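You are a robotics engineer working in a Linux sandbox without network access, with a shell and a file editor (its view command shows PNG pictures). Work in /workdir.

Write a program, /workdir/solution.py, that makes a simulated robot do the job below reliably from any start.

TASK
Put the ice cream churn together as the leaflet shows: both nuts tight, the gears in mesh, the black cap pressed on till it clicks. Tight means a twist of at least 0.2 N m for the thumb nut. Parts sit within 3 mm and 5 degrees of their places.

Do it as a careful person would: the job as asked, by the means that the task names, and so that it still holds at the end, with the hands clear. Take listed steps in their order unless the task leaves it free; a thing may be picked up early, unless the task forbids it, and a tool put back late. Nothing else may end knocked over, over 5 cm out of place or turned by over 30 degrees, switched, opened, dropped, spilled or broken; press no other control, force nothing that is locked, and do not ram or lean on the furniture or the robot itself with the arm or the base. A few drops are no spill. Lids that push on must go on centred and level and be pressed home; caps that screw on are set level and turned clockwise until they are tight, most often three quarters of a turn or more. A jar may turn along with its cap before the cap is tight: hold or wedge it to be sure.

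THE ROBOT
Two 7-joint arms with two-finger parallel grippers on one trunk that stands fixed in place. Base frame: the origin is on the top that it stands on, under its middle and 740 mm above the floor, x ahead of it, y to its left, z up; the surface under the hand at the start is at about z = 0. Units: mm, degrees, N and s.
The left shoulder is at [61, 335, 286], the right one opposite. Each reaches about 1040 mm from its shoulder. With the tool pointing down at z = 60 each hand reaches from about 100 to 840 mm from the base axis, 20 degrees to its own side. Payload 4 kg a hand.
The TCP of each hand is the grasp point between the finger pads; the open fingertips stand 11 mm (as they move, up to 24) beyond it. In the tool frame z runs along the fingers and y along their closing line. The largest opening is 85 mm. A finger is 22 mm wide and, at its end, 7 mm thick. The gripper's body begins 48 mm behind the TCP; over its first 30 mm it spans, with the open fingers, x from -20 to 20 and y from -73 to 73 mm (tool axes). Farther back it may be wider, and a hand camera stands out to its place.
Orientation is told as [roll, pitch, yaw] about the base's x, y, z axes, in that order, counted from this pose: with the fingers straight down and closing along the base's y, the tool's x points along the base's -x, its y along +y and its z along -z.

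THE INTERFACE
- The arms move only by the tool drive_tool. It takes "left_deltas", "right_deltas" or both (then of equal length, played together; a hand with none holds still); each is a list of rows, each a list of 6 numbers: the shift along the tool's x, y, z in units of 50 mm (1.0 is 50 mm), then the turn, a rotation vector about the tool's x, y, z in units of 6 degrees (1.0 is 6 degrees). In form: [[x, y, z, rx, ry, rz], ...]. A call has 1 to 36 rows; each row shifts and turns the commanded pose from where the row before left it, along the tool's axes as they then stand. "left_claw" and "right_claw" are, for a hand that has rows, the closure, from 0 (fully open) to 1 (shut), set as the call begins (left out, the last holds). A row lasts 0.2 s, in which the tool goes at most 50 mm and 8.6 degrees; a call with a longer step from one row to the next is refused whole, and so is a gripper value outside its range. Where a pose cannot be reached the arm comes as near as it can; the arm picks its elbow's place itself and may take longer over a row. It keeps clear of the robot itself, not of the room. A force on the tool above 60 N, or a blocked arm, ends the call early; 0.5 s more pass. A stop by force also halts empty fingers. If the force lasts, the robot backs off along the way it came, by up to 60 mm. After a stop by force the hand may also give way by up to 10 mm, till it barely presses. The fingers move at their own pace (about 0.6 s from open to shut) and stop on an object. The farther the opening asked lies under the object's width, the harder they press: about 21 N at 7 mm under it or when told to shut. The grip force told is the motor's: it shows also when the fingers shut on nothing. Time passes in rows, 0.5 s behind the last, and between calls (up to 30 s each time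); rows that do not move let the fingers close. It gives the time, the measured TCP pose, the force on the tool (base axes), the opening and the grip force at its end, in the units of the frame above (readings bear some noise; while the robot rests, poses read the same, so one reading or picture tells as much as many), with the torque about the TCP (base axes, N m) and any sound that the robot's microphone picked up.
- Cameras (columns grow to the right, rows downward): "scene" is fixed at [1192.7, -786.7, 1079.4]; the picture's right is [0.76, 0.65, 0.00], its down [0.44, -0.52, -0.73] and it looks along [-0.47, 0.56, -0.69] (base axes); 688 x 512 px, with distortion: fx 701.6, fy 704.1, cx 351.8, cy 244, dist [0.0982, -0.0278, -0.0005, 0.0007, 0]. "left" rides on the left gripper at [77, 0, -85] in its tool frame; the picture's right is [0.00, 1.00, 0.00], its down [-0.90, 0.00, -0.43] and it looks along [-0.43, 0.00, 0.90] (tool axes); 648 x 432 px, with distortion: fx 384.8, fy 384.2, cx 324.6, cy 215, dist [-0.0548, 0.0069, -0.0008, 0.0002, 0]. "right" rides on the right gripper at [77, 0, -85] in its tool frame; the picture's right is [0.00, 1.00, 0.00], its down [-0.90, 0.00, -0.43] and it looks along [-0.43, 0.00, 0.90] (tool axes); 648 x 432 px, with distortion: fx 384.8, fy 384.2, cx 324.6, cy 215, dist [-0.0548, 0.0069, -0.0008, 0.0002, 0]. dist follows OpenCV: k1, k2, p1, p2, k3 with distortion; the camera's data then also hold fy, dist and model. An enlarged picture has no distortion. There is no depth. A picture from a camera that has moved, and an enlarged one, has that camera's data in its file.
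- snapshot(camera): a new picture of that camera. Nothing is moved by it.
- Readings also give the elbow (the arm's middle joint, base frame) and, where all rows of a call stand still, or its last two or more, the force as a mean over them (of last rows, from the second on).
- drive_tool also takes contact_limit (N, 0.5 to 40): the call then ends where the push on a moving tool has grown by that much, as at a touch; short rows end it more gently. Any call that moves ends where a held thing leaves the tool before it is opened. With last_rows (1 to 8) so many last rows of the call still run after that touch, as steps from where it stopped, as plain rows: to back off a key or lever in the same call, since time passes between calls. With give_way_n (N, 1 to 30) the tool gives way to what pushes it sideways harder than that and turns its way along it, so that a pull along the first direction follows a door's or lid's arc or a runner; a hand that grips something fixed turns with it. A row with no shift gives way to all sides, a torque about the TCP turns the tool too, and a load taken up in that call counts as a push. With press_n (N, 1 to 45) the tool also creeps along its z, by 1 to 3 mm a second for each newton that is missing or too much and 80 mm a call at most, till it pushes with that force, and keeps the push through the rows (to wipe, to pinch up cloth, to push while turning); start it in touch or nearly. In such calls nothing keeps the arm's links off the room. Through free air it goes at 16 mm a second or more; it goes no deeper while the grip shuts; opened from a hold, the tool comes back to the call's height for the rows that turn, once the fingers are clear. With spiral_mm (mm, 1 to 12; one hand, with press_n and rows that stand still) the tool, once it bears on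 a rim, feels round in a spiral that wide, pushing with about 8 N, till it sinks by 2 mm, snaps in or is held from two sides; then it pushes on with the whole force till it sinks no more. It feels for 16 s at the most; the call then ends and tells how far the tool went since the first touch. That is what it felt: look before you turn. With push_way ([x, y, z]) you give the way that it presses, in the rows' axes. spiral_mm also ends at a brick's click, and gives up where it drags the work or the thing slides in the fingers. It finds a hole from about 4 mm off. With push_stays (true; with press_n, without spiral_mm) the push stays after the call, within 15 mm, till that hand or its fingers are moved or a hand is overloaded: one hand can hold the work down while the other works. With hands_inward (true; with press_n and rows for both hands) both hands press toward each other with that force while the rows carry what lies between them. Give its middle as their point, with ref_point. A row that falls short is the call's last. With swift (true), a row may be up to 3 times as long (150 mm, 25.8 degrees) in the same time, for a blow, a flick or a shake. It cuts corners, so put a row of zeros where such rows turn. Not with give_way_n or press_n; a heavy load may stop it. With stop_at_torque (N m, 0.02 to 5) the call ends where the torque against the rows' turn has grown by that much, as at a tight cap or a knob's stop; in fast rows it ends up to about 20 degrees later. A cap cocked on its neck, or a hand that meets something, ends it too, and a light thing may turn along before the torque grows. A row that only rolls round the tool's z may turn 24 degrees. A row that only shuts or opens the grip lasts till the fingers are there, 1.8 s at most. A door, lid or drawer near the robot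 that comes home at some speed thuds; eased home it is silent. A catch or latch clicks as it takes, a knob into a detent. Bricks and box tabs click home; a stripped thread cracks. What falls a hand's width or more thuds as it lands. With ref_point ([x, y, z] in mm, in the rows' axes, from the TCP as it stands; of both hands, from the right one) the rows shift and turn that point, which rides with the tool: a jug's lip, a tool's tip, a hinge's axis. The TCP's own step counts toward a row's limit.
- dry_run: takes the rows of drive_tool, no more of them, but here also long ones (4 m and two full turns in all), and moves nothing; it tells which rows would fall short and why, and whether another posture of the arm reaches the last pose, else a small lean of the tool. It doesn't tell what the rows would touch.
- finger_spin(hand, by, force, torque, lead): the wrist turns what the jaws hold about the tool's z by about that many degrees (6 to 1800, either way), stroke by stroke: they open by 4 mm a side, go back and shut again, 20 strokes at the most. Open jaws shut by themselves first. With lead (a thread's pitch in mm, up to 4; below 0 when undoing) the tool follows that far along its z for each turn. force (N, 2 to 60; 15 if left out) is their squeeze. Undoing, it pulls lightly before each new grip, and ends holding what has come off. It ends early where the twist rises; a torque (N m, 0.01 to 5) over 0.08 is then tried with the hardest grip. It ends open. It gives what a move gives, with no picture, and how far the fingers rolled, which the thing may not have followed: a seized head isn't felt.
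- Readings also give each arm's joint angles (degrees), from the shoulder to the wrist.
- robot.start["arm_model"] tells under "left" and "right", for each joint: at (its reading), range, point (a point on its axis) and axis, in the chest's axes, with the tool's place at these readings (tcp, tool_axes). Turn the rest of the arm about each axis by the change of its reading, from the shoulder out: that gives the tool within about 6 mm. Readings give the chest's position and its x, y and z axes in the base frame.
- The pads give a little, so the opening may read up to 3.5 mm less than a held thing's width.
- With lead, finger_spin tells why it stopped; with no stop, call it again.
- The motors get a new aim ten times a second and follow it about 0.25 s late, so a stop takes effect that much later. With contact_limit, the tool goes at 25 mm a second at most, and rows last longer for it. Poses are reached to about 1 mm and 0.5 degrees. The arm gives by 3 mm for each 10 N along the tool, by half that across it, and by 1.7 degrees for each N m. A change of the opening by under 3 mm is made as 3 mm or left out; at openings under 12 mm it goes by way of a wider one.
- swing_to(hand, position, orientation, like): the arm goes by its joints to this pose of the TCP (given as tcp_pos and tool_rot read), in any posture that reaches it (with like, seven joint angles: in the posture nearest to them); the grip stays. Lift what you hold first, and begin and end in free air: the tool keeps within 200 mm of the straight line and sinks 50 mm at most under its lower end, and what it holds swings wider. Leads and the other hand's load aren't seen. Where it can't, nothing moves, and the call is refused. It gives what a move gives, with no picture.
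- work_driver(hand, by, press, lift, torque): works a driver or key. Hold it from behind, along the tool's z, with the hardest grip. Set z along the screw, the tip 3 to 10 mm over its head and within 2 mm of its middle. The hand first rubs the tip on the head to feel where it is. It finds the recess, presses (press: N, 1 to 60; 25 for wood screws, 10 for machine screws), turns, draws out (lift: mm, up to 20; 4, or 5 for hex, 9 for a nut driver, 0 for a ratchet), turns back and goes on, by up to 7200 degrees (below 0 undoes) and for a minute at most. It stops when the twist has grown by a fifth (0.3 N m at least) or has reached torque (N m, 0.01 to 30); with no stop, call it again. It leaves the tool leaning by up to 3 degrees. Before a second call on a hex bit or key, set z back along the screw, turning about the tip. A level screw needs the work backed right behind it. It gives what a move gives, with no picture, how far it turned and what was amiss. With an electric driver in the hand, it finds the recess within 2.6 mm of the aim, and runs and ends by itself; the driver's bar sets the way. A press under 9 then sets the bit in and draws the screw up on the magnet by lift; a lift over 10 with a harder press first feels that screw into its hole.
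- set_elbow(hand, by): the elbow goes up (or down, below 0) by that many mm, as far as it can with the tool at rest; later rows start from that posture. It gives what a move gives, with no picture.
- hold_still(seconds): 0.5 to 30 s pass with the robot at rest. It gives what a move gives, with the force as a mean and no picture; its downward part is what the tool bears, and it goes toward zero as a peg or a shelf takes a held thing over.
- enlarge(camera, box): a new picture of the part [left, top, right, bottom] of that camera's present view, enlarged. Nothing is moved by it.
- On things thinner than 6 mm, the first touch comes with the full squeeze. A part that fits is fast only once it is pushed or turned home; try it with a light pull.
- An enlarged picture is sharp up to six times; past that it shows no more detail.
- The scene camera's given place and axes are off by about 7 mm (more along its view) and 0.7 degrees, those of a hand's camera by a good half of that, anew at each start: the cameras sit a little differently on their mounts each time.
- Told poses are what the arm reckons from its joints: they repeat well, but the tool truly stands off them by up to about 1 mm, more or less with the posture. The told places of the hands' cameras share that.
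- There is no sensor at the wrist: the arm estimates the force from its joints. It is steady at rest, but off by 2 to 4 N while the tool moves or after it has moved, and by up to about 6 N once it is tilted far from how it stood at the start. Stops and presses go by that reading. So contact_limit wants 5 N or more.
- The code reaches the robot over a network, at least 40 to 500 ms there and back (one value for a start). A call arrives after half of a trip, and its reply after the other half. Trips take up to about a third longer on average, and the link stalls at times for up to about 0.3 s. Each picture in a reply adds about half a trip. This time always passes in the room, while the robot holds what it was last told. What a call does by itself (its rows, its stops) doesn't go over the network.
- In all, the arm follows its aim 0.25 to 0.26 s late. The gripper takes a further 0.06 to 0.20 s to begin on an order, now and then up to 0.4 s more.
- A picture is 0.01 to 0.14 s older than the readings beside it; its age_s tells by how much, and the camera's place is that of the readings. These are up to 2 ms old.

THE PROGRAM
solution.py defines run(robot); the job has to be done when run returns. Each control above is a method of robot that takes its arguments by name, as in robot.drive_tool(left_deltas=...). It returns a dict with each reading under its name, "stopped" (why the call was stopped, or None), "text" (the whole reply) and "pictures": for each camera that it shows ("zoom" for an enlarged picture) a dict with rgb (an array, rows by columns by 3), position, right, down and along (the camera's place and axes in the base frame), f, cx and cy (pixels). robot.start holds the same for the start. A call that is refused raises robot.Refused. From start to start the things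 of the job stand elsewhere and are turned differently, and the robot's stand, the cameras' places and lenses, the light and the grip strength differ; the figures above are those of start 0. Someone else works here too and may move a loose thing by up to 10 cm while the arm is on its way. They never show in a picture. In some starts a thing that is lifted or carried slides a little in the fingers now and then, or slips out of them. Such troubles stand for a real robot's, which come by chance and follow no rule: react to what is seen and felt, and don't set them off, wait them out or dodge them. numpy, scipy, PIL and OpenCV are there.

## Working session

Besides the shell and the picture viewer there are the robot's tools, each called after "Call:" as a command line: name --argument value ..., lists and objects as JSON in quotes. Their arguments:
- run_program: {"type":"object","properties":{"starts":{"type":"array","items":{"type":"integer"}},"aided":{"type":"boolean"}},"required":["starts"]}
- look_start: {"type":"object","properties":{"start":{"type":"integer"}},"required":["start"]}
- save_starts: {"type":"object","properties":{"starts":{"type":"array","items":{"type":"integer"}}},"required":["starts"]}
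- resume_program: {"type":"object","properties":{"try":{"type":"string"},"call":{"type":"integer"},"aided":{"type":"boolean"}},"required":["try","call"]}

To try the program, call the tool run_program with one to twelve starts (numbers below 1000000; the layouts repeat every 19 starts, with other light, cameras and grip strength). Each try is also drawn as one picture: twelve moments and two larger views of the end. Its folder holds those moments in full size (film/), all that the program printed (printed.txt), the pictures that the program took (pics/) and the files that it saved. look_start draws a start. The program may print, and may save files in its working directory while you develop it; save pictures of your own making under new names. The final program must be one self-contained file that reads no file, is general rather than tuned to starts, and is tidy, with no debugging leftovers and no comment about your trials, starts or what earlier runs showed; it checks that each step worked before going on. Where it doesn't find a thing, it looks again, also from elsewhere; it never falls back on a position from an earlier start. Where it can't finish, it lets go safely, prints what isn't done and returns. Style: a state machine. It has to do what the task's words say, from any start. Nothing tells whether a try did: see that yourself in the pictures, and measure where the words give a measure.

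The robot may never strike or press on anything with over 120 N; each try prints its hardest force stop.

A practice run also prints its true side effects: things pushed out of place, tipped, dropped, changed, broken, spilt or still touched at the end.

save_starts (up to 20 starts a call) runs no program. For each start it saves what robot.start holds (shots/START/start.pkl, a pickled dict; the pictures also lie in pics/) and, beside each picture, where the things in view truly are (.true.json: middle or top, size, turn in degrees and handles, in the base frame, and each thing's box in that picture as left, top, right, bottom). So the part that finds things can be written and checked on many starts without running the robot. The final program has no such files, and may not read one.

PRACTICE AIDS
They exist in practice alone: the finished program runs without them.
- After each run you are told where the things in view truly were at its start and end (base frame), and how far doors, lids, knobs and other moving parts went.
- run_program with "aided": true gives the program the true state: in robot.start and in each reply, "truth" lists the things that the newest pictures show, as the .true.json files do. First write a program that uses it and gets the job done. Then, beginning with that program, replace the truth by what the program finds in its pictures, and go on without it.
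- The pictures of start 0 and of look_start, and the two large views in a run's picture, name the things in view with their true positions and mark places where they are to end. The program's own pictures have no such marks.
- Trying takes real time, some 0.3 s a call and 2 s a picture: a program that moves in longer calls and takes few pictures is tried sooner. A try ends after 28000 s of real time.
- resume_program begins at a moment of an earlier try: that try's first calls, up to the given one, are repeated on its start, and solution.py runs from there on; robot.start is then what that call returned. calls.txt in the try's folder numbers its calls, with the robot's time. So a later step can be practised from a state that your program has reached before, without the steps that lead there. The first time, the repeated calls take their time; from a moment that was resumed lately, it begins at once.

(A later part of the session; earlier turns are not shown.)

```bash
cd /workdir/dev; cat src/c_vision.py
```

```text
# ---------------------------------------------------------------- pictures and edge fitting


class Camera:
    """An ideal camera at a pose, with the things known to stand in its way as (shape, frame) pairs."""

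    def __init__(self, frame, focal=385.0, centre=(324, 216), size=(648, 432), blockers=()):
        self.focal, self.centre, self.size = float(focal), np.array(centre, float), np.array(size)
        self.blockers = list(blockers)
        self.place(frame)

    def place(self, frame):
        self.frame, self.from_base, self.eye = frame, inverse(frame), frame[:3, 3]

    def pixels(self, camera_points):
        return camera_points[..., :2] / np.maximum(camera_points[..., 2:], 1.0) * self.focal + self.centre

    def project(self, points):
        return self.pixels(transform(self.from_base, points))

    def inside(self, pixels, margin=2):
        return np.all((pixels >= margin) & (pixels <= self.size - 1 - margin), axis=-1)

    def at_height(self, pixels, z):
        """Where the rays through these pixels meet the level z."""
        flat = (np.asarray(pixels, float) - self.centre) / self.focal
        rays = np.concatenate([flat, np.ones(flat.shape[:-1] + (1,))], -1) @ self.frame[:3, :3].T
        return self.eye + rays * ((z - self.eye[2]) / np.minimum(rays[..., 2:], -1e-3))

    def blocked(self, points, others=()):
        """Which points are hidden by the blockers or by other (shape, frame) pairs."""
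        result = np.zeros(len(points), bool)
        if not len(points):
            return result
        lengths = np.linalg.norm(points - self.eye, axis=1)
        rays = (points - self.eye) / lengths[:, None]
        aim = unit(rays.mean(0))
        cone = math.acos(min((rays @ aim).min(), 1))
        for shape, frame in [*others, *self.blockers]:
            axes = frame[:3, :3]
            eye, way = (self.eye - frame[:3, 3]) @ axes, aim @ axes
            to_middle = shape.middle - eye
            distance = math.sqrt(to_middle @ to_middle)
            if distance < shape.radius or (math.acos(min(way @ to_middle / distance, 1))
                                           < cone + math.asin(shape.radius / distance)):
                result |= shape.hides(eye, rays @ axes, lengths - 0.4, way, cone)
        return result

    def edges(self, shape, frame, most=900):
        """The shape's edge points that this view shows: their indices, and how many points each stands for."""
        placed = self.from_base @ frame
        index = shape.contour(inverse(placed)[:3, 3])
        points = transform(placed, shape.points[index])
        index = index[(points[:, 2] > 20) & self.inside(self.pixels(points), 3)]
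        stride = max(len(index) / most, 1)
        index = index[(np.arange(int(len(index) / stride)) * stride).astype(int)]
        return index[~self.blocked(transform(frame, shape.points[index]), [(shape, frame)])], stride

    def trace(self, shape, frame, index, stride):
        """For edge points: their place in the camera's frame, pixel, normal and length in the picture."""
        placed = self.from_base @ frame
        points = transform(placed, shape.points[index])
        pixels = self.pixels(points)
        along = self.pixels(points + shape.steps[index] @ placed[:3, :3].T) - pixels
        lengths = np.linalg.norm(along, axis=1) + 1e-9
        return points, pixels, along[:, ::-1] * (1, -1) / lengths[:, None], lengths * stride


class View(Camera):
    """An undistorted picture; correction is the camera's true pose in the frame of its told pose."""

    def __init__(self, picture, correction, opening):
        axes = Rotation.from_matrix(np.column_stack([picture["right"], picture["down"], picture["along"]]))
        self.told, self.rgb = pose(picture["position"], axes.as_matrix()), picture["rgb"]
        size = self.rgb.shape[1::-1]
        self.tool = self.told @ inverse(CAMERA_MOUNT)
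        self.fingers = finger_shape(round(opening)), self.tool
        super().__init__(self.told @ correction, picture["f"], (picture["cx"], picture["cy"]), size, [self.fingers])
        if picture.get("dist") is not None:
            lens = np.array([[self.focal, 0, self.centre[0]], [0, picture["fy"], self.centre[1]], [0, 0, 1]])
            ideal = lens.copy()
            ideal[1, 1] = self.focal
            maps = cv2.initUndistortRectifyMap(lens, np.array(picture["dist"], float), None, ideal, size, cv2.CV_32FC1)
            self.rgb = cv2.remap(self.rgb, *maps, cv2.INTER_CUBIC, borderMode=cv2.BORDER_REPLICATE)
        tone = cv2.GaussianBlur((self.rgb.astype(np.float32) / 255 + 0.02) ** 0.8 * 255, (0, 0), 0.9)
        self.slopes = [cv2.Sobel(tone, cv2.CV_32F, dx, 1 - dx, scale=1 / 8) for dx in (1, 0)]
        self.grain = float(np.percentile(np.linalg.norm(self.slopes[0], axis=2)[::4, ::4], 35))
        self.neutral = np.array([95.0, 101.0, 97.0])
        self._maps, self._tints, self._silhouettes = {}, {}, {}

    def silhouette(self, shape, frame):
        key = id(shape), frame.tobytes()
        if key not in self._silhouettes:
            mask = np.zeros(self.rgb.shape[:2], np.uint8)
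            triangles = transform(self.from_base @ frame, shape.triangles)
            for corners in self.pixels(triangles[(triangles[..., 2] > 20).all(1)]).round().astype(np.int32):
                cv2.fillConvexPoly(mask, corners, 1)
            self._silhouettes[key] = cv2.dilate(mask, np.ones((5, 5), np.uint8)) > 0
        return self._silhouettes[key]

    def unblocked(self):
        """The pixels that show none of the blockers."""
        return ~np.any([self.silhouette(*blocker) for blocker in self.blockers], axis=0)

    def balance(self, board):
        """Takes the board's colour for neutral, which evens out the light and the camera's cast."""
        samples = self.rgb[self.silhouette(BOARD.shape, board) & self.unblocked()]
        if len(samples) > 3000:
            self.neutral, self._tints = np.median(samples, 0), {}

    def tint(self, name):
        """The pixels of a named colour, as ones."""
        if not self._tints:
            light = cv2.GaussianBlur(self.rgb.astype(np.float32), (0, 0), 0.8) / self.neutral
            logs, bright = np.log(light + 0.06), light.max(2)
            red, blue = logs[..., 0] - logs[..., 1], logs[..., 2] - logs[..., 1]
            grey = (np.abs(red - 0.11) < 0.06) & (np.abs(blue - 0.02) < 0.075)
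            around = cv2.morphologyEx(bright, cv2.MORPH_CLOSE, np.ones((29, 29), np.uint8))
            self._tints = {"green": (red < -0.15) & (blue < 0), "blue": (blue > 0.22) & (red < -0.1),
                           "red": (red > 0.5) & (blue > -0.4), "brass": (red + blue < -0.17) & (red > 0.05),
                           "cream": (np.abs(red - 0.15) < 0.07) & (blue < -0.14) & (red + blue < -0.02),
                           "white": grey & (bright > 1.5), "grey": grey & (bright > 0.4), "dark": bright < 0.33,
                           "black": (bright < 0.45 * np.minimum(around, 1)) & (np.abs(red + blue) < 0.3) & (red < 0.3),
                           "wood": (red > 0.2) & (blue < -0.2) & (np.abs(red + blue) < 0.12),
                           "paper": (np.abs(red - 0.13) < 0.06) & (np.abs(blue + 0.04) < 0.07) & (bright > 0.8)}
        return self._tints[name].astype(np.float32)

    def brightness(self, points):
        columns, rows = np.clip(self.project(points), 0, self.size - 1).round().astype(int).T
        return float(self.rgb[rows, columns].mean())

    def _saturate(self, slope):
        return slope ** 2 / (slope ** 2 + (1.5 + 2.5 * self.grain) ** 2)

    def nearest_edges(self, pixels, normals, reach):
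        """For each pixel, the offset along its normal to the likeliest edge, and that edge's clearness."""
        offsets = np.arange(-int(reach) - 2, int(reach) + 3, dtype=np.float32)
        probes = (pixels[:, None] + normals[:, None] * offsets[:, None]).astype(np.float32)
        gx, gy = (cv2.remap(slope, probes[..., 0], probes[..., 1], cv2.INTER_LINEAR) for slope in self.slopes)
        nx, ny = normals.T.astype(np.float32)[:, :, None, None]
        across = np.linalg.norm(gx * nx + gy * ny, axis=2)
        along = np.linalg.norm(gx * ny - gy * nx, axis=2)
        before, here, after = across[:, :-2], across[:, 1:-1], across[:, 2:]
        clear = self._saturate(np.maximum(here - 1.5 * along[:, 1:-1], 0)) * ((here >= before) & (here > after))
        best = np.argmax(clear * here ** 0.25 * np.exp(-(offsets[1:-1] / (reach + 0.5)) ** 2), axis=1)
        rows = np.arange(len(best))
        before, here, after = before[rows, best], here[rows, best], after[rows, best]
        fraction = 0.5 * (before - after) / np.minimum(before - 2 * here + after, -1e-6)
        return offsets[1:-1][best] + np.clip(fraction, -0.5, 0.5), clear[rows, best]

    def edge_maps(self, reach):
        """For eight directions of the normal: how clear and near an edge is at each pixel."""
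        if reach not in self._maps:
            gx, gy = self.slopes
            kernel = cv2.getStructuringElement(cv2.MORPH_ELLIPSE, (2 * int(reach * 0.6) + 1,) * 2)
            maps = []
            for angle in np.arange(8) * np.pi / 8:
                nx, ny = float(np.cos(angle)), float(np.sin(angle))
                slope = np.linalg.norm(gx * nx + gy * ny, axis=2) - np.linalg.norm(gx * ny - gy * nx, axis=2)
                clear = cv2.dilate(self._saturate(np.maximum(slope, 0) * 0.7), kernel)
                clear = cv2.GaussianBlur(clear, (0, 0), reach * 0.45)
                maps.append(clear - 0.5 * cv2.blur(clear, (8 * reach + 1,) * 2))
            self._maps[reach] = np.array(maps, np.float16)
        return self._maps[reach]


def nudged(frame, centre, step):
    """The frame after a small shift and a small turn (radians) about a centre."""
    rotation = cv2.Rodrigues(np.asarray(step[3:], float))[0]
    return pose(rotation @ (frame[:3, 3] - centre) + centre + step[:3], rotation @ frame[:3, :3])


def edge_rows(view, shape, frame, edges, reach):
    """Matches edge points to the picture: their places, pixel gradients (base frame), misses and weights."""
    points, pixels, normals, lengths = view.trace(shape, frame, *edges)
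    misses, clear = view.nearest_edges(pixels, normals, reach)
    depth = points[:, 2:]
    gradients = np.column_stack([normals, -(normals * points[:, :2] / depth).sum(1)]) * view.focal / depth
    weights = clear * np.minimum(lengths, 12) / 12
    return transform(view.frame, points), gradients @ view.frame[:3, :3].T, misses, weights


def robust_step(jacobian, misses, weights, stiffness, pull):
    """A Gauss-Newton step that discounts outliers; the prior's stiffness pulls the step toward pull."""
    step = np.zeros(jacobian.shape[1])
    for _ in range(4):
        trust = weights / (1 + (misses - jacobian @ step) ** 2) ** 2
        normal = jacobian.T @ (jacobian * trust[:, None]) + stiffness
        step = np.linalg.solve(normal, jacobian.T @ (trust * misses) + stiffness @ pull)
    return step


def fit_together(sights, frame, reaches, shift=(20, 20, 20), swivel=(20, 20, 20), prior=None, axes=np.eye(3)):
    """Refines the pose that the shapes share on the pictures' edges; sights are (shape, view) pairs.

    The reaches are search distances in mm, coarse to fine. shift (mm) and swivel (degrees) tell how far
    the pose may stray from the prior along and about the given axes."""
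    prior, middle = frame if prior is None else prior, sights[0][0].middle
    both = np.kron(np.eye(2), axes)
    stiffness = both @ np.diag(1 / np.concatenate([shift, np.radians(swivel)]) ** 2) @ both.T
    for reach in reaches:
        visible = [view.edges(shape, frame) for shape, view in sights]
        for _ in range(2):
            centre = transform(frame, middle)
            rows = []
            for (shape, view), edges in zip(sights, visible):
                if len(edges[0]):
                    pixel_reach = np.clip(reach * view.focal / np.linalg.norm(centre - view.eye), 1.5, 45)
                    points, gradients, misses, weights = edge_rows(view, shape, frame, edges, pixel_reach)
                    jacobian = np.hstack([gradients, np.cross(points - centre, gradients)])
                    scale = max(0.35 * pixel_reach, 0.6)
                    rows.append((jacobian / scale, misses / scale, weights))
            if not rows:
                return frame
            pull = np.concatenate([transform(prior, middle) - centre,
                                   np.radians(turn_vector(prior[:3, :3] @ frame[:3, :3].T))])
            frame = nudged(frame, centre, robust_step(*(np.concatenate(part) for part in zip(*rows)), stiffness, pull))
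    return frame


def fit(shape, frame, views, reaches, *limits, **options):
    return fit_together([(shape, view) for view in views], frame, reaches, *limits, **options)


def agreement(shape, frame, views, tolerance=0.25):
    """The share of the shape's visible edges that the pictures confirm, and their length in mm."""
    confirmed = total = 0.0
    for view in views:
        edges = view.edges(shape, frame)
        if len(edges[0]):
            points, pixels, normals, lengths = view.trace(shape, frame, *edges)
            scale = view.focal / np.median(points[:, 2])
            allowed = max(tolerance * scale, 1.0)
            misses, clear = view.nearest_edges(pixels, normals, 1.5 * allowed)
            confirmed += (lengths * clear * np.exp(-0.5 * (misses / allowed) ** 2)).sum() / scale
            total += lengths.sum() / scale
    return confirmed / max(total, 1e-9), confirmed


def scan(shape, frame, views, offsets, reach):
    """How well the edges match for each shift of the pose, and their length; reach (mm) is the miss tolerated."""
    scores, total = np.zeros(len(offsets)), 1e-9
    for view in views:
        edges = view.edges(shape, frame, 260)
        if len(edges[0]) < 8:
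            continue
        points, _, normals, lengths = view.trace(shape, frame, *edges)
        scale = view.focal / points[:, 2].mean()
        bins = np.round(np.arctan2(normals[:, 1], normals[:, 0]) * 8 / np.pi).astype(np.int32) % 8
        maps = view.edge_maps(int(min((2, 3, 4, 6, 9, 13, 19), key=lambda n: abs(n - reach * scale))))
        x, y, z = points.T.astype(np.float32)[:, None] + (offsets @ view.frame[:3, :3]).T.astype(np.float32)[..., None]
        z = np.float32(view.focal) / np.maximum(z, 1)
        columns, rows = (np.clip(flat * z + np.float32(centre + 0.5), 0, int(size) - 1).astype(np.int32)
                         for flat, centre, size in zip((x, y), view.centre, view.size))
        scores += maps[bins, rows, columns].astype(np.float32) @ (lengths / scale).astype(np.float32)
        total += lengths.sum() / scale
    return scores / total, total


def peaks(places, scores, count, apart):
    """The best-scoring places that lie some way apart."""
    chosen, scores = [], np.array(scores, float)
    while len(chosen) < count and np.isfinite(scores).any():
        chosen.append(places[np.argmax(scores)])
        scores[np.linalg.norm(places - chosen[-1], axis=1) < apart] = -np.inf
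    return chosen
```

```bash
cd /workdir/dev; cat src/d_finder.py src/e_hand.py
```

```text
# ---------------------------------------------------------------- finding things in pictures

SMALL = 40.0  # parts of less than this radius need a close look
TABLE_MIDDLE, TABLE_HALF = np.array([550.0, 0.0]), np.array([450.0, 690.0])


def off_board(board, points):
    """How far points lie beyond the board's edge, seen from above."""
    beyond = np.abs(transform(inverse(board), points)[..., :2] - BOARD_MIDDLE) - BOARD_HALF
    return np.linalg.norm(np.maximum(beyond, 0), axis=-1)


def seeds(kind, views, board, count):
    """Places on the table where the views agree on the kind's colour, the likeliest first."""
    height, radius = kind.spot
    pitch = max(radius / 3, 3.0)
    places = grid((TABLE_HALF[0], pitch), (TABLE_HALF[1], pitch), (0, 1)) + (*TABLE_MIDDLE, height + BOARD_TOP)
    evidence, weight = np.zeros(len(places)), np.zeros(len(places))
    for view in views:
        size = (int(1.7 * radius * view.focal / (1.1 * view.eye[2] - height)) // 2 * 2 + 1,) * 2
        free, pixels = view.unblocked().astype(np.float32), view.project(places)
        seen = view.inside(pixels)
        columns, rows = pixels[seen].round().astype(int).T
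        tinted = free * view.tint(kind.tint)
        around = cv2.blur(tinted, (4 * size[0] + 1,) * 2) / (cv2.blur(free, (4 * size[0] + 1,) * 2) + 0.1)
        evidence[seen] += (cv2.blur(tinted, size) * (1 - around))[rows, columns]
        weight[seen] += cv2.blur(free, size)[rows, columns]
    scores = evidence / (weight + 0.5)
    if board is not None:
        scores *= 0.4 + 0.6 * np.exp(-(off_board(board, places) / 90) ** 2)
    return peaks(places[scores > 0.08], scores[scores > 0.08], count, 2 * radius)


def best_views(views, place, radius, count=3):
    """The views that show the most of a ball round a place."""
    ball = place + grid((radius, radius / 2), (radius, radius / 2), (0, 1)) * 0.8
    shares = [np.mean(view.inside(view.project(ball)) & ~view.blocked(ball)) / np.linalg.norm(view.eye - place)
              for view in views]
    return [views[index] for index in np.argsort(shares)[::-1][:count] if shares[index] > 0.3 * max(shares)]


def bore_darkness(frame, view):
    """How much darker the cap's bore looks than the ring round it, if it faces the camera."""
    if angle_between(-frame[:3, 2], view.eye - frame[:3, 3]) > 70:
        return 0.0
    bore, ring = (view.brightness(transform(frame, np.pad(np.vstack([circle(r, 40) for r in radii]), ((0, 0), (0, 1)))))
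                  for radii in ((1, 2, 3), (5.6, 6.2, 6.8)))
    return float(np.clip(0.8 - bore / (ring + 1), -0.4, 0.4))


class Sighting:
    """A kind at a pose, and how well the views bear it out."""

    def __init__(self, kind, frame, views, tolerance=0.25):
        self.kind, self.frame = kind, frame
        self.match, self.length = agreement(kind.shape, frame, views, tolerance)
        self.merit = self.length * (1 - 0.6 * (1 - self.match) / max(self.match, 0.05))
        if kind is CAP:
            self.merit += 80 * sum(bore_darkness(frame, view) for view in views)


def likeliest(sightings):
    return max(sightings, key=lambda sighting: sighting.merit)


def reach_for(shape, place, views):
    """The coarsest miss, in mm, from which a fit still finds its way."""
    return max(min(shape.radius / 14, 5.0), 2 * np.median([np.linalg.norm(place - view.eye) / view.focal for view in views]))


def recognise(kind, place, views, spread, lies, levels=(0, BOARD_TOP, 21)):
    """The best sighting of a kind that lies in one of the given ways within spread of a place."""
    shape = kind.shape
    views = best_views(views, place, shape.radius) or views[:1]
    reach = reach_for(shape, place, views)
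    offsets = np.vstack([grid((spread, reach), (spread, reach), (0, 1)) + (0, 0, level) for level in levels])
    guesses = []
    for rotation in lies:
        frame = pose((*(place - rotation @ shape.middle)[:2], -(shape.vertices @ rotation[2]).min()), rotation)
        scores, length = scan(shape, frame, views, offsets, reach)
        guesses.append((scores.max() * length ** 0.3, shifted(frame, offsets[scores.argmax()])))
    sightings = []
    for _, frame in sorted(guesses, key=lambda guess: -guess[0])[:3 + len(lies) // 25]:
        frame = fit(shape, frame, views, reach * np.array([1.3, 1, 0.7, 0.5, 0.3]), (10, 10, 4), (8, 8, 10))
        sightings.append(Sighting(kind, frame, views))
    best = likeliest(sightings)
    twins = [fit(shape, best.frame @ twin, views, reach * np.array([1, 0.5, 0.3]), (3, 3, 3), (5, 5, 5)) for twin in kind.twins]
    return likeliest([best, *(Sighting(kind, frame, views) for frame in twins)])


def track(kind, frame, views, shift, swivel, spread=0.0, spins=(0,)):
    """A thing's pose anew, near the one known. shift and swivel tell how far the fit may stray;
    it also starts from the best place within spread, for each of the spins."""
    reach = reach_for(kind.shape, transform(frame, kind.shape.middle), views)
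    starts = [frame]
    offsets = grid((spread, reach / 2), (spread, reach / 2), (0, 1))
    for start in (spun(frame, spin) for spin in spins if spread):
        starts.append(shifted(start, offsets[scan(kind.shape, start, views, offsets, reach)[0].argmax()]))
    reaches = np.geomspace(min(reach * 1.3, 3.0), 0.4, 5)
    return likeliest(Sighting(kind, fit(kind.shape, start, views, reaches, shift, swivel), views, 0.35) for start in starts)


def track_held(kind, hold, view):
    """The pose of a part in the fingers. It can slide along the pads and pivot between them."""
    shape, axes = kind.shape, view.tool[:3, :3]

    def settled(frame):
        frame = fit(shape, frame, [view], (2, 1.5, 1, 0.7, 0.5, 0.4), (1.5, 0.5, 0.7), (0.7, 2, 3), axes=axes)
        return Sighting(kind, frame, [view], 0.35)

    best = settled(view.tool @ hold)
    if best.match < 0.5:
        offsets, guesses = grid((10, 1), (0, 1), (14, 1)) @ axes.T, []
        for pivot in range(-40, 41, 4):
            frame = view.tool @ pose((0, 0, 12), turn(Y, pivot)) @ pose((0, 0, -12)) @ hold
            scores = scan(shape, frame, [view], offsets, 1.2)[0]
            guesses.append((scores.max(), shifted(frame, offsets[scores.argmax()])))
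        slid = likeliest(settled(frame) for _, frame in sorted(guesses, key=lambda guess: -guess[0])[:4])
        if slid.match > best.match + 0.08:
            best = slid
    return best


def is_gone(thing, view):
    """Whether a wide view plainly shows that a thing is no longer where it was."""
    outline = view.silhouette(thing.shape, thing.frame)
    visible = outline & view.unblocked()
    if not view.inside(view.project(thing.middle()), 25) or visible.sum() < 0.6 * outline.sum():
        return False
    if thing.shape.radius < SMALL:
        return view.tint("dark" if thing.kind is CAP else thing.kind.tint)[visible].mean() < 0.1 and (
            agreement(thing.shape, thing.frame, [view], 1.5)[0] < 0.4)
    return track(thing.kind, thing.frame, [view], (2, 2, 1), (1, 1, 2), 7).match < 0.3


def find_board(pail, views):
    """The pail looks the same from both sides; the board's edges tell which way round its frame is."""
    return max((pail, spun(pail, 180)), key=lambda frame: agreement(BOARD.shape, frame, views, 2.0)[0])


def find_leaflet(board, views):
    """The leaflet stands behind the board: its place is where its face covers the most paper and no wood."""
    face = transform(LEAFLET_FACE, grid((205, 20.5), (0, 1), (145, 29)) + (0, 0, 152))
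    offsets = (grid((240, 8), (100, 8), (0, 1)) + (0, 290, -BOARD_TOP)) @ board[:3, :3].T + board[:3, 3]
    guesses = []
    for yaw in yaw_of(board) + np.arange(-24, 25, 4):
        places = offsets[:, None] + face @ turn(Z, yaw).T
        scores = np.zeros(len(offsets))
        for view in views:
            pixels = view.project(places)
            columns, rows = np.moveaxis(np.clip(pixels, 0, view.size - 1).astype(int), -1, 0)
            worth = (view.tint("paper") - view.tint("wood")) * view.unblocked()
            scores += (worth[rows, columns] * view.inside(pixels)).sum(1)
        guesses.append((scores.max(), upright(offsets[scores.argmax()], yaw)))
    frame = max(guesses, key=lambda guess: guess[0])[1]
    return fit(LEAFLET.shape, frame, views, (12, 8, 4), (10, 10, 0.1), (0.1, 0.1, 3))


# ---------------------------------------------------------------- arms

UPPER_ARM, FOREARM, WRIST = 420.8, 314.3, 309.5
NO_CARGO = np.zeros((0, 3))


class Trouble(Exception):
    """A step didn't go as planned."""


class Slipped(Trouble):
    """The held part has left the fingers."""


def attitude(tool):
    """A tool's lean from straight down, as a rotation vector, and its yaw."""
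    lean = turn_onto(-Z, tool[:3, 2])
    return np.append(turn_vector(lean), yaw_of(lean.T @ tool[:3, :3] @ DOWN))


def tool_at(position, lean_and_yaw):
    lean = lean_and_yaw[:3]
    return pose(position, turn(lean, np.linalg.norm(lean)) @ turn(Z, lean_and_yaw[3]) @ DOWN)


class Hand:
    """One arm with its gripper and camera."""

    def __init__(self, robot, side):
        self.robot, self.side, self.sign = robot, side, 1 if side == "left" else -1
        self.shoulder = np.add(robot.start["chest position"], robot.start["arm_model"][side]["point"][1])
        self.correction, self.calibrated = np.eye(4), False
        self.load = None  # the thing in the fingers
        self.hold = None  # its pose in the tool frame
        self.shunned = []  # poses of the tool that have given trouble
        self.sounds = []
        self._read(robot.start)
        self.tool = self.told

    def _read(self, reply):
        def reading(name):
            return np.array(reply[f"{self.side}_{name}"], float)

        self.reply = reply
        rotation = Rotation.from_euler("xyz", reading("tool_rot"), degrees=True).as_matrix()
        self.told = pose(reading("tcp_pos"), rotation @ DOWN)
        self.width, self.force, self.elbow = float(reading("width")), reading("wrist_force"), reading("elbow")
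        self.roll = -self.sign * reading("joint angles")[6]

    def call(self, control, **arguments):
        """Runs a control of the robot that leaves the tool at a place known only from the readings."""
        self._read(getattr(self.robot, control)(**arguments))
        self.tool = self.told
        self.sounds.append(str(self.reply.get("heard", "")))
        return self.reply

    def cargo(self):
        """Points on the load, in the tool frame."""
        return transform(self.hold, self.load.shape.sparse) if self.load else NO_CARGO

    def posture(self, tools):
        """With the elbow up: the wrist's distance from the shoulder, its bend and roll, and the elbow's place."""
        axes = tools[..., :3, :3]
        reach = tools[..., :3, 3] - WRIST * axes[..., 2] - self.shoulder
        span = np.linalg.norm(reach, axis=-1, keepdims=True)
        along = np.minimum((span ** 2 + UPPER_ARM ** 2 - FOREARM ** 2) / (2 * span), UPPER_ARM)
        up = Z - reach * reach[..., 2:] / span ** 2
        elbow = reach / span * along + up / np.linalg.norm(up, axis=-1, keepdims=True) * np.sqrt(UPPER_ARM ** 2 - along ** 2)
        x, y, z = np.moveaxis(np.einsum("...ij,...i->...j", axes, reach - elbow), -1, 0)
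        return span[..., 0], np.degrees(np.arctan2(np.hypot(x, y), z)), np.degrees(np.arctan2(y, x)), elbow + self.shoulder

    def strain(self, tools):
        """A cost that grows toward the arm's limits and is infinite past them."""
        span, bend, roll, _ = self.posture(tools)
        across = -self.sign * tools[..., 1, 3]
        nearness = np.array([(span - 660) / 62, (360 - span) / 80, (bend - 92) / 19, (35 - bend) / 20,
                             (np.abs(roll) - 120) / 40, (across - 100) / 200])
        return np.where(nearness.max(0) > 1, np.inf, (np.maximum(nearness, 0) ** 2).sum(0))

    def drive(self, poses, opening=None, **options):
        """Goes through the poses, one a row. Returns why it was stopped, if it was."""
        if opening is not None:
            options[f"{self.side}_claw"] = float(np.clip(1 - opening / FULL_OPENING, 0, 1))
        for first in range(0, len(poses), 36):
            chunk = poses[first:first + 36]
            steps = [inverse(a) @ b for a, b in zip([self.tool, *chunk], chunk)]
            rows = [np.concatenate([step[:3, 3] / 50, turn_vector(step[:3, :3]) / 6]).tolist() for step in steps]
            stopped = self.call("drive_tool", **{f"{self.side}_deltas": rows}, **options)["stopped"]
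            if self.load and (opening is None or opening < 1):
                self.check_load()
            if stopped:
                return stopped
            if any("out of reach" in key for key in self.reply) and gap(self.told, chunk[-1]) + twist_between(self.told, chunk[-1]) > 5:
                raise Trouble(f"the {self.side} arm can't reach")
            if gap(self.told, chunk[-1]) < 3 and twist_between(self.told, chunk[-1]) < 1.5 and "press_n" not in options:
                self.tool = chunk[-1]
        return None

    def check_load(self):
        if self.width < 0.6:
            raise Slipped(f"the {self.load.kind.name} slipped out of the fingers")

    def follow(self, path, pace=40.0, opening=None, **options):
        """Follows straight lines through the poses, easing in and out, at no more than pace mm a row."""
        path = [self.tool, *path]
        rows = np.cumsum([0] + [max(gap(a, b) / pace, twist_between(a, b) / 7.5, 1e-6) for a, b in zip(path, path[1:])])
        count = int(np.ceil(rows[-1])) + (2 if rows[-1] > 1 else 0)
        speeds = np.minimum(np.minimum(np.arange(count), np.arange(count)[::-1]) / 3 + 0.34, 1)
        places = np.interp(np.cumsum(speeds) / speeds.sum() * rows[-1], rows, np.arange(len(path)))
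        poses = [blend(path[min(int(t), len(path) - 2)], path[min(int(t), len(path) - 2) + 1], t - min(int(t), len(path) - 2))
                 for t in places]
        return self.drive(poses + [path[-1]], opening, **options)

    def move(self, path, pace=40.0, opening=None):
        """A move through free air."""
        stopped = self.follow(path, pace, opening)
        if stopped:
            raise Trouble(f"the {self.side} arm was stopped: {stopped}")

    def feel_to(self, goal, via=None, limit=6.0):
        """A slow move that ends at a touch. Tells whether it touched."""
        return bool(self.follow([goal] if via is None else [via, goal], 5.0, contact_limit=limit))

    def press(self, way, force, search=None):
        """Pushes along a way given in base axes; with search, it first feels that many mm round for a hole."""
        options = {"spiral_mm": search} if search else {}
        self.drive([self.tool] * 5, press_n=force, push_way=(way @ self.tool[:3, :3]).tolist(), **options)

    def set_opening(self, opening):
        self.drive([self.tool], opening)

    def raise_elbow(self):
        sag = self.posture(self.told)[3][2] - self.elbow[2]
        if sag > 12:
            tool = self.tool
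            self.call("set_elbow", hand=self.side, by=float(sag + 10))
            self.tool = tool if gap(tool, self.told) < 3 else self.told

    def camera(self, tool):
        """The hand's camera as it would stand at a pose of the tool."""
        return Camera(tool @ CAMERA_MOUNT @ self.correction)

    def look(self, target=None, span=None):
        """A picture: the whole view, or enlarged so that it shows span mm round the target."""
        if target is None:
            picture = self.robot.snapshot(camera=self.side)["pictures"][self.side]
        else:
            camera = self.camera(self.tool)
            half = np.clip(camera.focal * span / 2 / np.linalg.norm(target - camera.eye), 34, 216) * np.array([1.5, 1])
            middle = np.clip(camera.project(target), half, camera.size - half)
            box = [int(round(n)) for n in (*(middle - half), *(middle + half))]
            picture = self.robot.enlarge(camera=self.side, box=box)["pictures"]["zoom"]
        view = View(picture, self.correction, self.width)
        self.tool = view.tool
        return view

    def calibrate(self):
        """Finds how the camera truly sits from the pads that it sees. Returns how well they then match."""
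        self.correction = np.eye(4)
        self.set_opening(FULL_OPENING)
        sights = [(pad_shape(self.width), self.look(transform(self.tool, (0, y, -4)), 50)) for y in (46, -46)]
        self.set_opening(34)
        self.drive([self.tool] * 2)
        sights.append((pad_shape(self.width), self.look(transform(self.tool, (0, 0, 5)), 50)))
        for _, view in sights:
            view.place(CAMERA_MOUNT)
            view.blockers = []
        offsets = grid((9, 1), (9, 1), (12, 1.5)) @ CAMERA_MOUNT[:3, :3].T
        scores = sum(scan(shape, np.eye(4), [view], offsets, 0.8)[0] for shape, view in sights)
        results = []
        for offset in peaks(offsets, scores, 3, 2.5):
            frame = fit_together(sights, pose(offset), (1.5, 1, 0.7, 0.5, 0.4, 0.3), (4, 4, 4), (0.5, 0.5, 0.5))
            results.append((np.mean([agreement(shape, frame, [view], 0.12)[0] for shape, view in sights]), frame))
        match, frame = max(results, key=lambda result: result[0])
        self.correction = inverse(CAMERA_MOUNT) @ inverse(frame) @ CAMERA_MOUNT
        return match
```

```bash
cd /workdir/dev; cat src/f_room.py
```

```text
# ---------------------------------------------------------------- planning round what is known to stand in the room

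SAFE_GAP = 22.0
TALLEST_LOOSE = 135.0
STAND_OFF, LIFT = 45.0, 35.0


def backed(tool, distance):
    return tool @ pose((0, 0, -distance))


def raised(frame, height):
    return shifted(frame, (0, 0, height))


def crowding(clearance):
    return 6.0 / max(clearance, 0.5)


class Plan:
    """A hand takes a thing by a grip (the tool in the thing's frame) and brings it to a goal."""

    def __init__(self, hand, thing, grip, width, opening, goal, final):
        self.hand, self.thing, self.grip, self.width, self.opening = hand, thing, grip, width, opening
        self.origin, self.goal, self.final = thing.frame, goal, final

    def hover(self):
        """The thing's pose over the goal."""
        return raised(self.goal, self.thing.kind.hover if self.final else LIFT)

    def shun(self):
        """Makes grips like this one dearer from now on."""
        self.hand.shunned.append(self.origin @ self.grip)


class Room:
    """The ground and the given things, as obstacles."""

    def __init__(self, things, board):
        self.things = [thing for thing in things if thing.frame is not None]
        self.board = board
        self.cloud = np.vstack([(0, 0, -1000), *(transform(thing.frame, thing.shape.cloud) for thing in self.things)])
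        self.tree = cKDTree(self.cloud)
        self._patches = {}

    def heights(self, points):
        """How far points are above the board or, beside it, above the table."""
        if self.board is None:
            return points[..., 2]
        local = transform(inverse(self.board), points)
        return points[..., 2] - BOARD_TOP * np.all(np.abs(local[..., :2] - BOARD_MIDDLE) < BOARD_HALF, axis=-1)

    def ground_gap(self, tools, opening):
        corners = gripper_corners(round(opening))
        return self.heights(corners @ np.swapaxes(tools[..., :3, :3], -1, -2) + tools[..., None, :3, 3]).min(-1)

    def hand_gap(self, hand, tool, opening, most=SAFE_GAP + 3):
        """How near the hand and the forearm come to any thing."""
        cell = tuple(np.round(tool[:3, 3] / 40))
        if cell not in self._patches:
            near = np.linalg.norm(self.cloud - np.multiply(cell, 40), axis=1) < 230
            self._patches[cell] = self.cloud[near & (self.cloud[:, 2] > cell[2] * 40 - 90)].astype(np.float32)
        wrist = backed(tool, WRIST)[:3, 3]
        arm = np.vstack([np.linspace(backed(tool, 150)[:3, 3], wrist, 5), np.linspace(wrist, hand.posture(tool)[3], 7)])
        most = min(most, self.tree.query(arm, distance_upper_bound=55 + most)[0].min() - 55)
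        return gripper_gap(transform(inverse(tool), self._patches[cell]), opening, most)

    def free_gap(self, hand, tool, opening, cargo=NO_CARGO):
        """How near the hand or its cargo comes to any thing or to the ground."""
        points = transform(tool, cargo)
        return min(self.hand_gap(hand, tool, opening), self.ground_gap(tool, opening), self.heights(points).min(initial=30),
                   self.tree.query(points, distance_upper_bound=30)[0].min(initial=30))

    def route(self, hand, start, goal, opening, cargo=NO_CARGO):
        """A clear path for the tool: straight if it may be, else up, across and down. None if there is none."""
        first, last = attitude(start), attitude(goal)
        ends = [self.free_gap(hand, end, opening, cargo) for end in (start, goal)]
        lowest = np.vstack([cargo, (0, 0, fingertip(opening))])
        turns = sorted((wrap(last[3] - first[3]) + whole for whole in (0, 360, -360)), key=abs)[:2]
        for level, yaw in itertools.product((0, *range(120, 440, 25)), turns):
            last[3] = first[3] + yaw
            up, down = (self._column(hand, end, level) for end in (start, goal))
            low, high = up[-1][:3, 3], down[-1][:3, 3]
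            count = int(max(np.linalg.norm(high - low) / 25, np.abs(last - first).max() / 12)) + 2
            crossing = [tool_at(low + (high - low) * s, first + (last - first) * s) for s in np.linspace(0, 1, count)]
            if level:
                crossing[1:-1] = [self._within_reach(hand, tool) for tool in crossing[1:-1]]
            path = [*up, *crossing[1:-1], *down[::-1]]
            far = [tool for tool in crossing if min(level_gap(tool, start), level_gap(tool, goal)) > 60]
            if not self._playable(hand, path) or any(transform(tool, lowest)[:, 2].min() < TALLEST_LOOSE for tool in far):
                continue
            checks = [(tool, min(SAFE_GAP, ends[0] - 2 + 0.3 * gap(tool, start), ends[1] - 2 + 0.3 * gap(tool, goal)))
                      for tool in crossing]
            checks += [(tool, min(end, 8) - 2) for column, end in zip((up, down), ends) for tool in column[1:]]
            if all(self.free_gap(hand, tool, opening, cargo) >= need for tool, need in checks[::3] + checks[1::3] + checks[2::3]):
                return path[1:]
        return None

    def _column(self, hand, tool, level):
        """Poses from the tool's up to a level: straight up as far as the arm reaches."""
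        rise, span = max(level - tool[2, 3], 0), hand.posture(tool)[0]
        heights = np.linspace(0, rise, int(np.ceil(rise / 25)) + 1)[1:]
        return [tool, *(self._within_reach(hand, raised(tool, height), max(span, 715)) for height in heights)]

    @staticmethod
    def _within_reach(hand, tool, span=715):
        reach = backed(tool, WRIST)[:3, 3] - hand.shoulder
        flat = np.linalg.norm(reach[:2])
        allowed = np.sqrt(np.clip(flat ** 2, 300 ** 2 - reach[2] ** 2, max(span ** 2 - reach[2] ** 2, 0)))
        return shifted(tool, reach * (1, 1, 0) * (allowed / flat - 1))

    @staticmethod
    def _playable(hand, path):
        span, bend, roll, _ = hand.posture(np.array(path))
        roll = np.unwrap(np.append(hand.roll if path[0] is hand.tool else roll[0], roll), period=360)[1:]
        return (span.max() < max(728, span[0] + 1) and bend.max() < max(114, bend[0] + 1) and bend.min() > min(10, bend[0] - 1)
                and np.abs(roll).max() < max(170, abs(roll[0]) + 5) and abs(roll[-1]) < 175)

    def nearby(self, hand):
        """The present pose of the tool and those round it to which the way is clear, the near ones first."""
        tools, cargo = [hand.tool], hand.cargo()
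        for distance, lift, angle in itertools.product((35, 70, 105), (5, 40), range(0, 360, 45)):
            tool = shifted(hand.tool, distance * heading(angle) + lift * Z)
            if np.isfinite(hand.strain(tool)) and all(self.free_gap(hand, blend(hand.tool, tool, share), hand.width, cargo) > 8
                                                      for share in np.linspace(0, 1, distance // 17 + 1)[1:]):
                tools.append(tool)
        return tools

    def in_sight(self, eye, target, radius):
        """Whether no thing stands between an eye and a ball round the target."""
        length = np.linalg.norm(eye - target)
        steps = np.arange(radius + 6, length, 8.0)
        distances = self.tree.query(target + np.outer(steps, unit(eye - target)), distance_upper_bound=30)[0]
        return bool(np.all(distances > np.minimum(radius * 0.7, 20) * (1 - steps / length) + 2))

    def viewpoints(self, hand, target, radius, unlike=()):
        """Poses of the tool, best first, from which the camera sees the target along a way unlike the given ones."""
        outward = unit((target - hand.shoulder) * (1, 1, 0))
        yaw = attitude(hand.tool)[3]
        tools, sights = [], []
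        for lean, turned in itertools.product((0, 20, 40, -15), range(0, 360, 30)):
            rotation = tool_at(target, np.append(np.cross(outward, Z) * lean, yaw + turned))[:3, :3]
            for ahead, aside, distance in itertools.product((0.1, 0.4), (-0.4, 0, 0.4), (250, 310, 390)):
                sights.append(rotation @ unit((-ahead, aside, 1)))
                tools.append(pose(target - sights[-1] * (distance + radius) - rotation @ CAMERA_MOUNT[:3, 3], rotation))
        tools, sights = np.array(tools), np.array(sights)
        costs = (2 * hand.strain(tools) + np.abs(hand.posture(tools)[2] - hand.roll) / 90 + 3 * (1 + tools[:, 2, 2])
                 + np.linalg.norm(tools[:, :3, 3] - hand.tool[:3, 3], axis=1) / 250
                 + np.linalg.norm(tools[:, :3, 3] - target, axis=1) / 100 + 20 * (sights[:, 2] + np.cos(0.4)) ** 2)
        for way in unlike:
            costs += np.maximum(35 - np.degrees(np.arccos(np.clip(sights @ unit(way), -1, 1))), 0) / 4
        costs[tools[:, 2, 3] < 220] = np.inf
        hidden_ones = []
        for tool in tools[np.argsort(costs)[:min(np.isfinite(costs).sum(), 150)]]:
            if self.hand_gap(hand, tool, FULL_OPENING) > SAFE_GAP:
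                if self.in_sight(transform(tool, CAMERA_MOUNT[:3, 3]), target, radius):
                    yield tool
                else:
                    hidden_ones.append(tool)
        yield from hidden_ones[:3]

    def free_spots(self, hand, radius, count=3):
        """Open places on the board, handy for this hand, to set a part down."""
        spots = transform(self.board, grid((360, 20), (110, 20), (0, 1)) + (*BOARD_MIDDLE, 0))
        spots[:, 2] = BOARD_TOP
        low = self.tree.query(spots + (0, 0, 15))[0]
        high = self.tree.query(spots + (0, 0, 110))[0]
        scores = (np.minimum(low - radius, 60) + np.minimum(high, 170) / 2
                  - np.abs(np.linalg.norm((spots - hand.shoulder)[:, :2], axis=1) - 520) / 4)
        return peaks(spots, np.where(low > radius + 12, scores, -np.inf), count, 70)

    def _picks(self, hand, thing, final):
        """Grips that this hand can reach without touching the ground, the cheapest first."""
        grips, widths, slants, sides, costs = thing.kind.grips()
        tools = thing.frame @ grips
        keep = tools[:, 2, 2] < -0.45
        if final:
            keep &= (slants <= thing.kind.slant) & ((sides == 0) | (thing.kind.slant > 0))
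            costs = costs + slants / 20
        grips, widths, costs, tools = grips[keep], widths[keep], costs[keep], tools[keep]
        costs = costs + hand.strain(tools) + hand.strain(backed(tools, STAND_OFF)) + 3 * (1 + tools[:, 2, 2])
        costs += np.abs(hand.posture(tools)[2] - hand.roll) / 400
        for tool in hand.shunned:
            costs += 5 * ((np.linalg.norm(tools[:, :3, 3] - tool[:3, 3], axis=1) < 25)
                          & (np.einsum("nij,ij->n", tools[:, :3, :3], tool[:3, :3]) > 1 + 2 * np.cos(np.radians(40))))
        settle = self.heights(transform(thing.frame, thing.shape.cloud)).min()
        for width in np.unique(widths):
            rows = np.flatnonzero((widths == width) & np.isfinite(costs))
            above = self.ground_gap(tools[rows], width) - (settle if settle < 3 else 0)
            costs[rows] += np.where(above > 0.6, np.maximum(2.5 - above, 0) * 0.6, np.inf)
        order = np.argsort(costs)[:np.isfinite(costs).sum()]
        return zip(costs[order], grips[order], widths[order])

    def _rests(self, hand, thing, grip, width, spots):
        """Poses on the board in which the thing is easier to take than now, with their costs."""
        closing, goals, costs = grip[:3, 1], [], []
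        rests = [(turn(closing, sign * tilt), 4.0 if tilt > 45 else 0.0, 0.03 * (tilt % 90))
                 for tilt in thing.kind.rests for sign in (1, -1)[:1 + (tilt > 0)]
                 if tilt < 45 or tilt < tilt_of(thing.frame) - 30]
        if tilt_of(thing.frame) > 45:
            rests.append((thing.frame[:3, :3], 12.0, 0.0))
        for rotation, unfinished, wobble in rests:
            if (rotation @ grip[:3, :3])[2, 2] > -0.45:
                continue
            lowest = (thing.shape.vertices @ rotation[2]).min()
            raised = max(1.2 - ((gripper_corners(round(width)) @ grip[:3, :3].T + grip[:3, 3]) @ rotation[2]).min() + lowest, 0)
            if raised > 3:
                continue
            middle = rotation @ thing.shape.middle
            lying = pose((-middle[0], -middle[1], raised - lowest), rotation)
            for rank, spot in enumerate(spots):
                placed = np.array([upright(spot, yaw) @ lying for yaw in range(0, 360, 30)])
                away = np.maximum(placed[:, :3, 2] @ unit((spot - hand.shoulder) * (1, 1, 0)), 0)
                goals.append(placed)
                costs.append(unfinished + wobble + 0.6 * raised + 0.3 * rank + 8 * away
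                             + 3 * (1 + (rotation @ grip[:3, :3])[2, 2]))
        return (np.concatenate(goals), np.concatenate(costs)) if goals else (np.zeros((0, 4, 4)), np.zeros(0))

    def best_goal(self, hand, grip, width, goals, costs, rise, most=np.inf, roll=None):
        """Of the goals for a held thing, the cheapest at which the hand has room to let go: (cost, goal) or None."""
        tools = goals @ grip
        above = tools.copy()
        above[:, 2, 3] += rise
        costs = costs + hand.strain(tools) + hand.strain(above)
        costs += np.abs(hand.posture(tools)[2] - (hand.roll if roll is None else roll)) / 400
        best = None
        for index in np.argsort(costs)[:12]:
            if costs[index] >= most:
                break
            clearance = self.hand_gap(hand, tools[index], min(width + 6, FULL_OPENING), 12)
            if clearance > 1.0 and costs[index] + crowding(clearance) - crowding(12) < most:
                most = costs[index] + crowding(clearance) - crowding(12)
                best = most, goals[index]
        return best

    def plan(self, hand, thing, seats, least=np.inf):
        """The best way for a hand to bring a thing to one of the seats or, with none, to an easier pose on the board.

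        Returns (cost, plan), or None if there is no way that costs less than least."""
        final = seats is not None
        spots = [] if final else self.free_spots(hand, thing.shape.radius)
        rise, patience = (thing.kind.hover, 600 if least > 6 else 60) if final else (LIFT, 5000)
        best = None
        for count, (cost, grip, width) in enumerate(self._picks(hand, thing, final)):
            if cost >= least or count > patience:
                break
            tool = thing.frame @ grip
            goals, costs = (seats, np.zeros(len(seats))) if final else self._rests(hand, thing, grip, width, spots)
            if not len(goals) or cost + costs.min() >= least:
                continue
            for spare in (22, 14, 8):
                opening = min(width + spare, FULL_OPENING)
                clearance = self.hand_gap(hand, tool, opening, 12)
                if clearance > 4:
                    break
            cost += crowding(clearance) - crowding(12) + (22 - spare) / 20
            if clearance < 1.0 or cost + costs.min() >= least or self.ground_gap(tool, opening) < -2:
                continue
            found = self.best_goal(hand, grip, width, goals, costs, rise, least - cost, hand.posture(tool)[2])
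            if found and thing.kind.can_pinch(grip, width) and all(
                    self.hand_gap(hand, backed(tool, back), opening, 3) > 1 for back in (20, 45)):
                least = cost + found[0]
                best = least, Plan(hand, thing, grip, width, opening, found[1], final)
                patience = min(patience, count + (40 if final else 1500))
        return best


class Coverage:
    """How much each place on the table is still worth a look, and from where to look next."""

    def __init__(self):
        self.places = grid((TABLE_HALF[0], 30), (TABLE_HALF[1], 30), (0, 1)) + (*TABLE_MIDDLE, 25)
        self.unseen = np.ones(len(self.places))
        self.used = set()

    def best_view(self, hands, active, board, near=None):
        """The hand and the pose of its tool, high over everything, that shows the most that is worth seeing."""
        if board is None:
            outside = np.abs(self.places[:, :2] - (500, 0)) - 200
        else:
            outside = np.abs(transform(inverse(board), self.places)[:, :2] - BOARD_MIDDLE) - BOARD_HALF - 40
        worth = self.unseen * (0.03 + np.exp(-np.linalg.norm(np.maximum(outside, 0), axis=1) / 50))
        if near is not None:
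            worth *= 0.1 + np.exp(-(np.linalg.norm((self.places - near)[:, :2], axis=1) / 200) ** 2)
        options = []
        for hand, x, y, yaw in itertools.product(hands, (300, 420, 540, 640), (-100, 60, 220, 380, 540), range(0, 360, 45)):
            tool = tool_at((x, hand.sign * y, 380), np.array([0, 0, 0, yaw]))
            if (hand.side, x, y, yaw) not in self.used and np.isfinite(hand.strain(tool)):
                gain = worth @ self._quality(hand.camera(tool))
                options.append((gain * (1 if hand is active else 0.6), (hand.side, x, y, yaw), hand, tool))
        _, key, hand, tool = max(options, key=lambda option: option[0])
        self.used.add(key)
        return hand, tool

    def _quality(self, camera):
        """How well each place shows, with the shut fingers at the bottom of the picture."""
        pixels = camera.project(self.places)
        behind_fingers = pixels[:, 1] - 250 > 1.2 * np.maximum(np.abs(pixels[:, 0] - 324) - 45, 0)
        steepness = (camera.eye[2] - self.places[:, 2]) / np.linalg.norm(camera.eye - self.places, axis=1)
        return (camera.inside(pixels, 25) & ~behind_fingers) * steepness ** 2

    def note(self, view):
        hidden_places = view.blocked(self.places)
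        self.unseen *= 1 - self._quality(view) * np.where(hidden_places, 0.3, 0.9)
```

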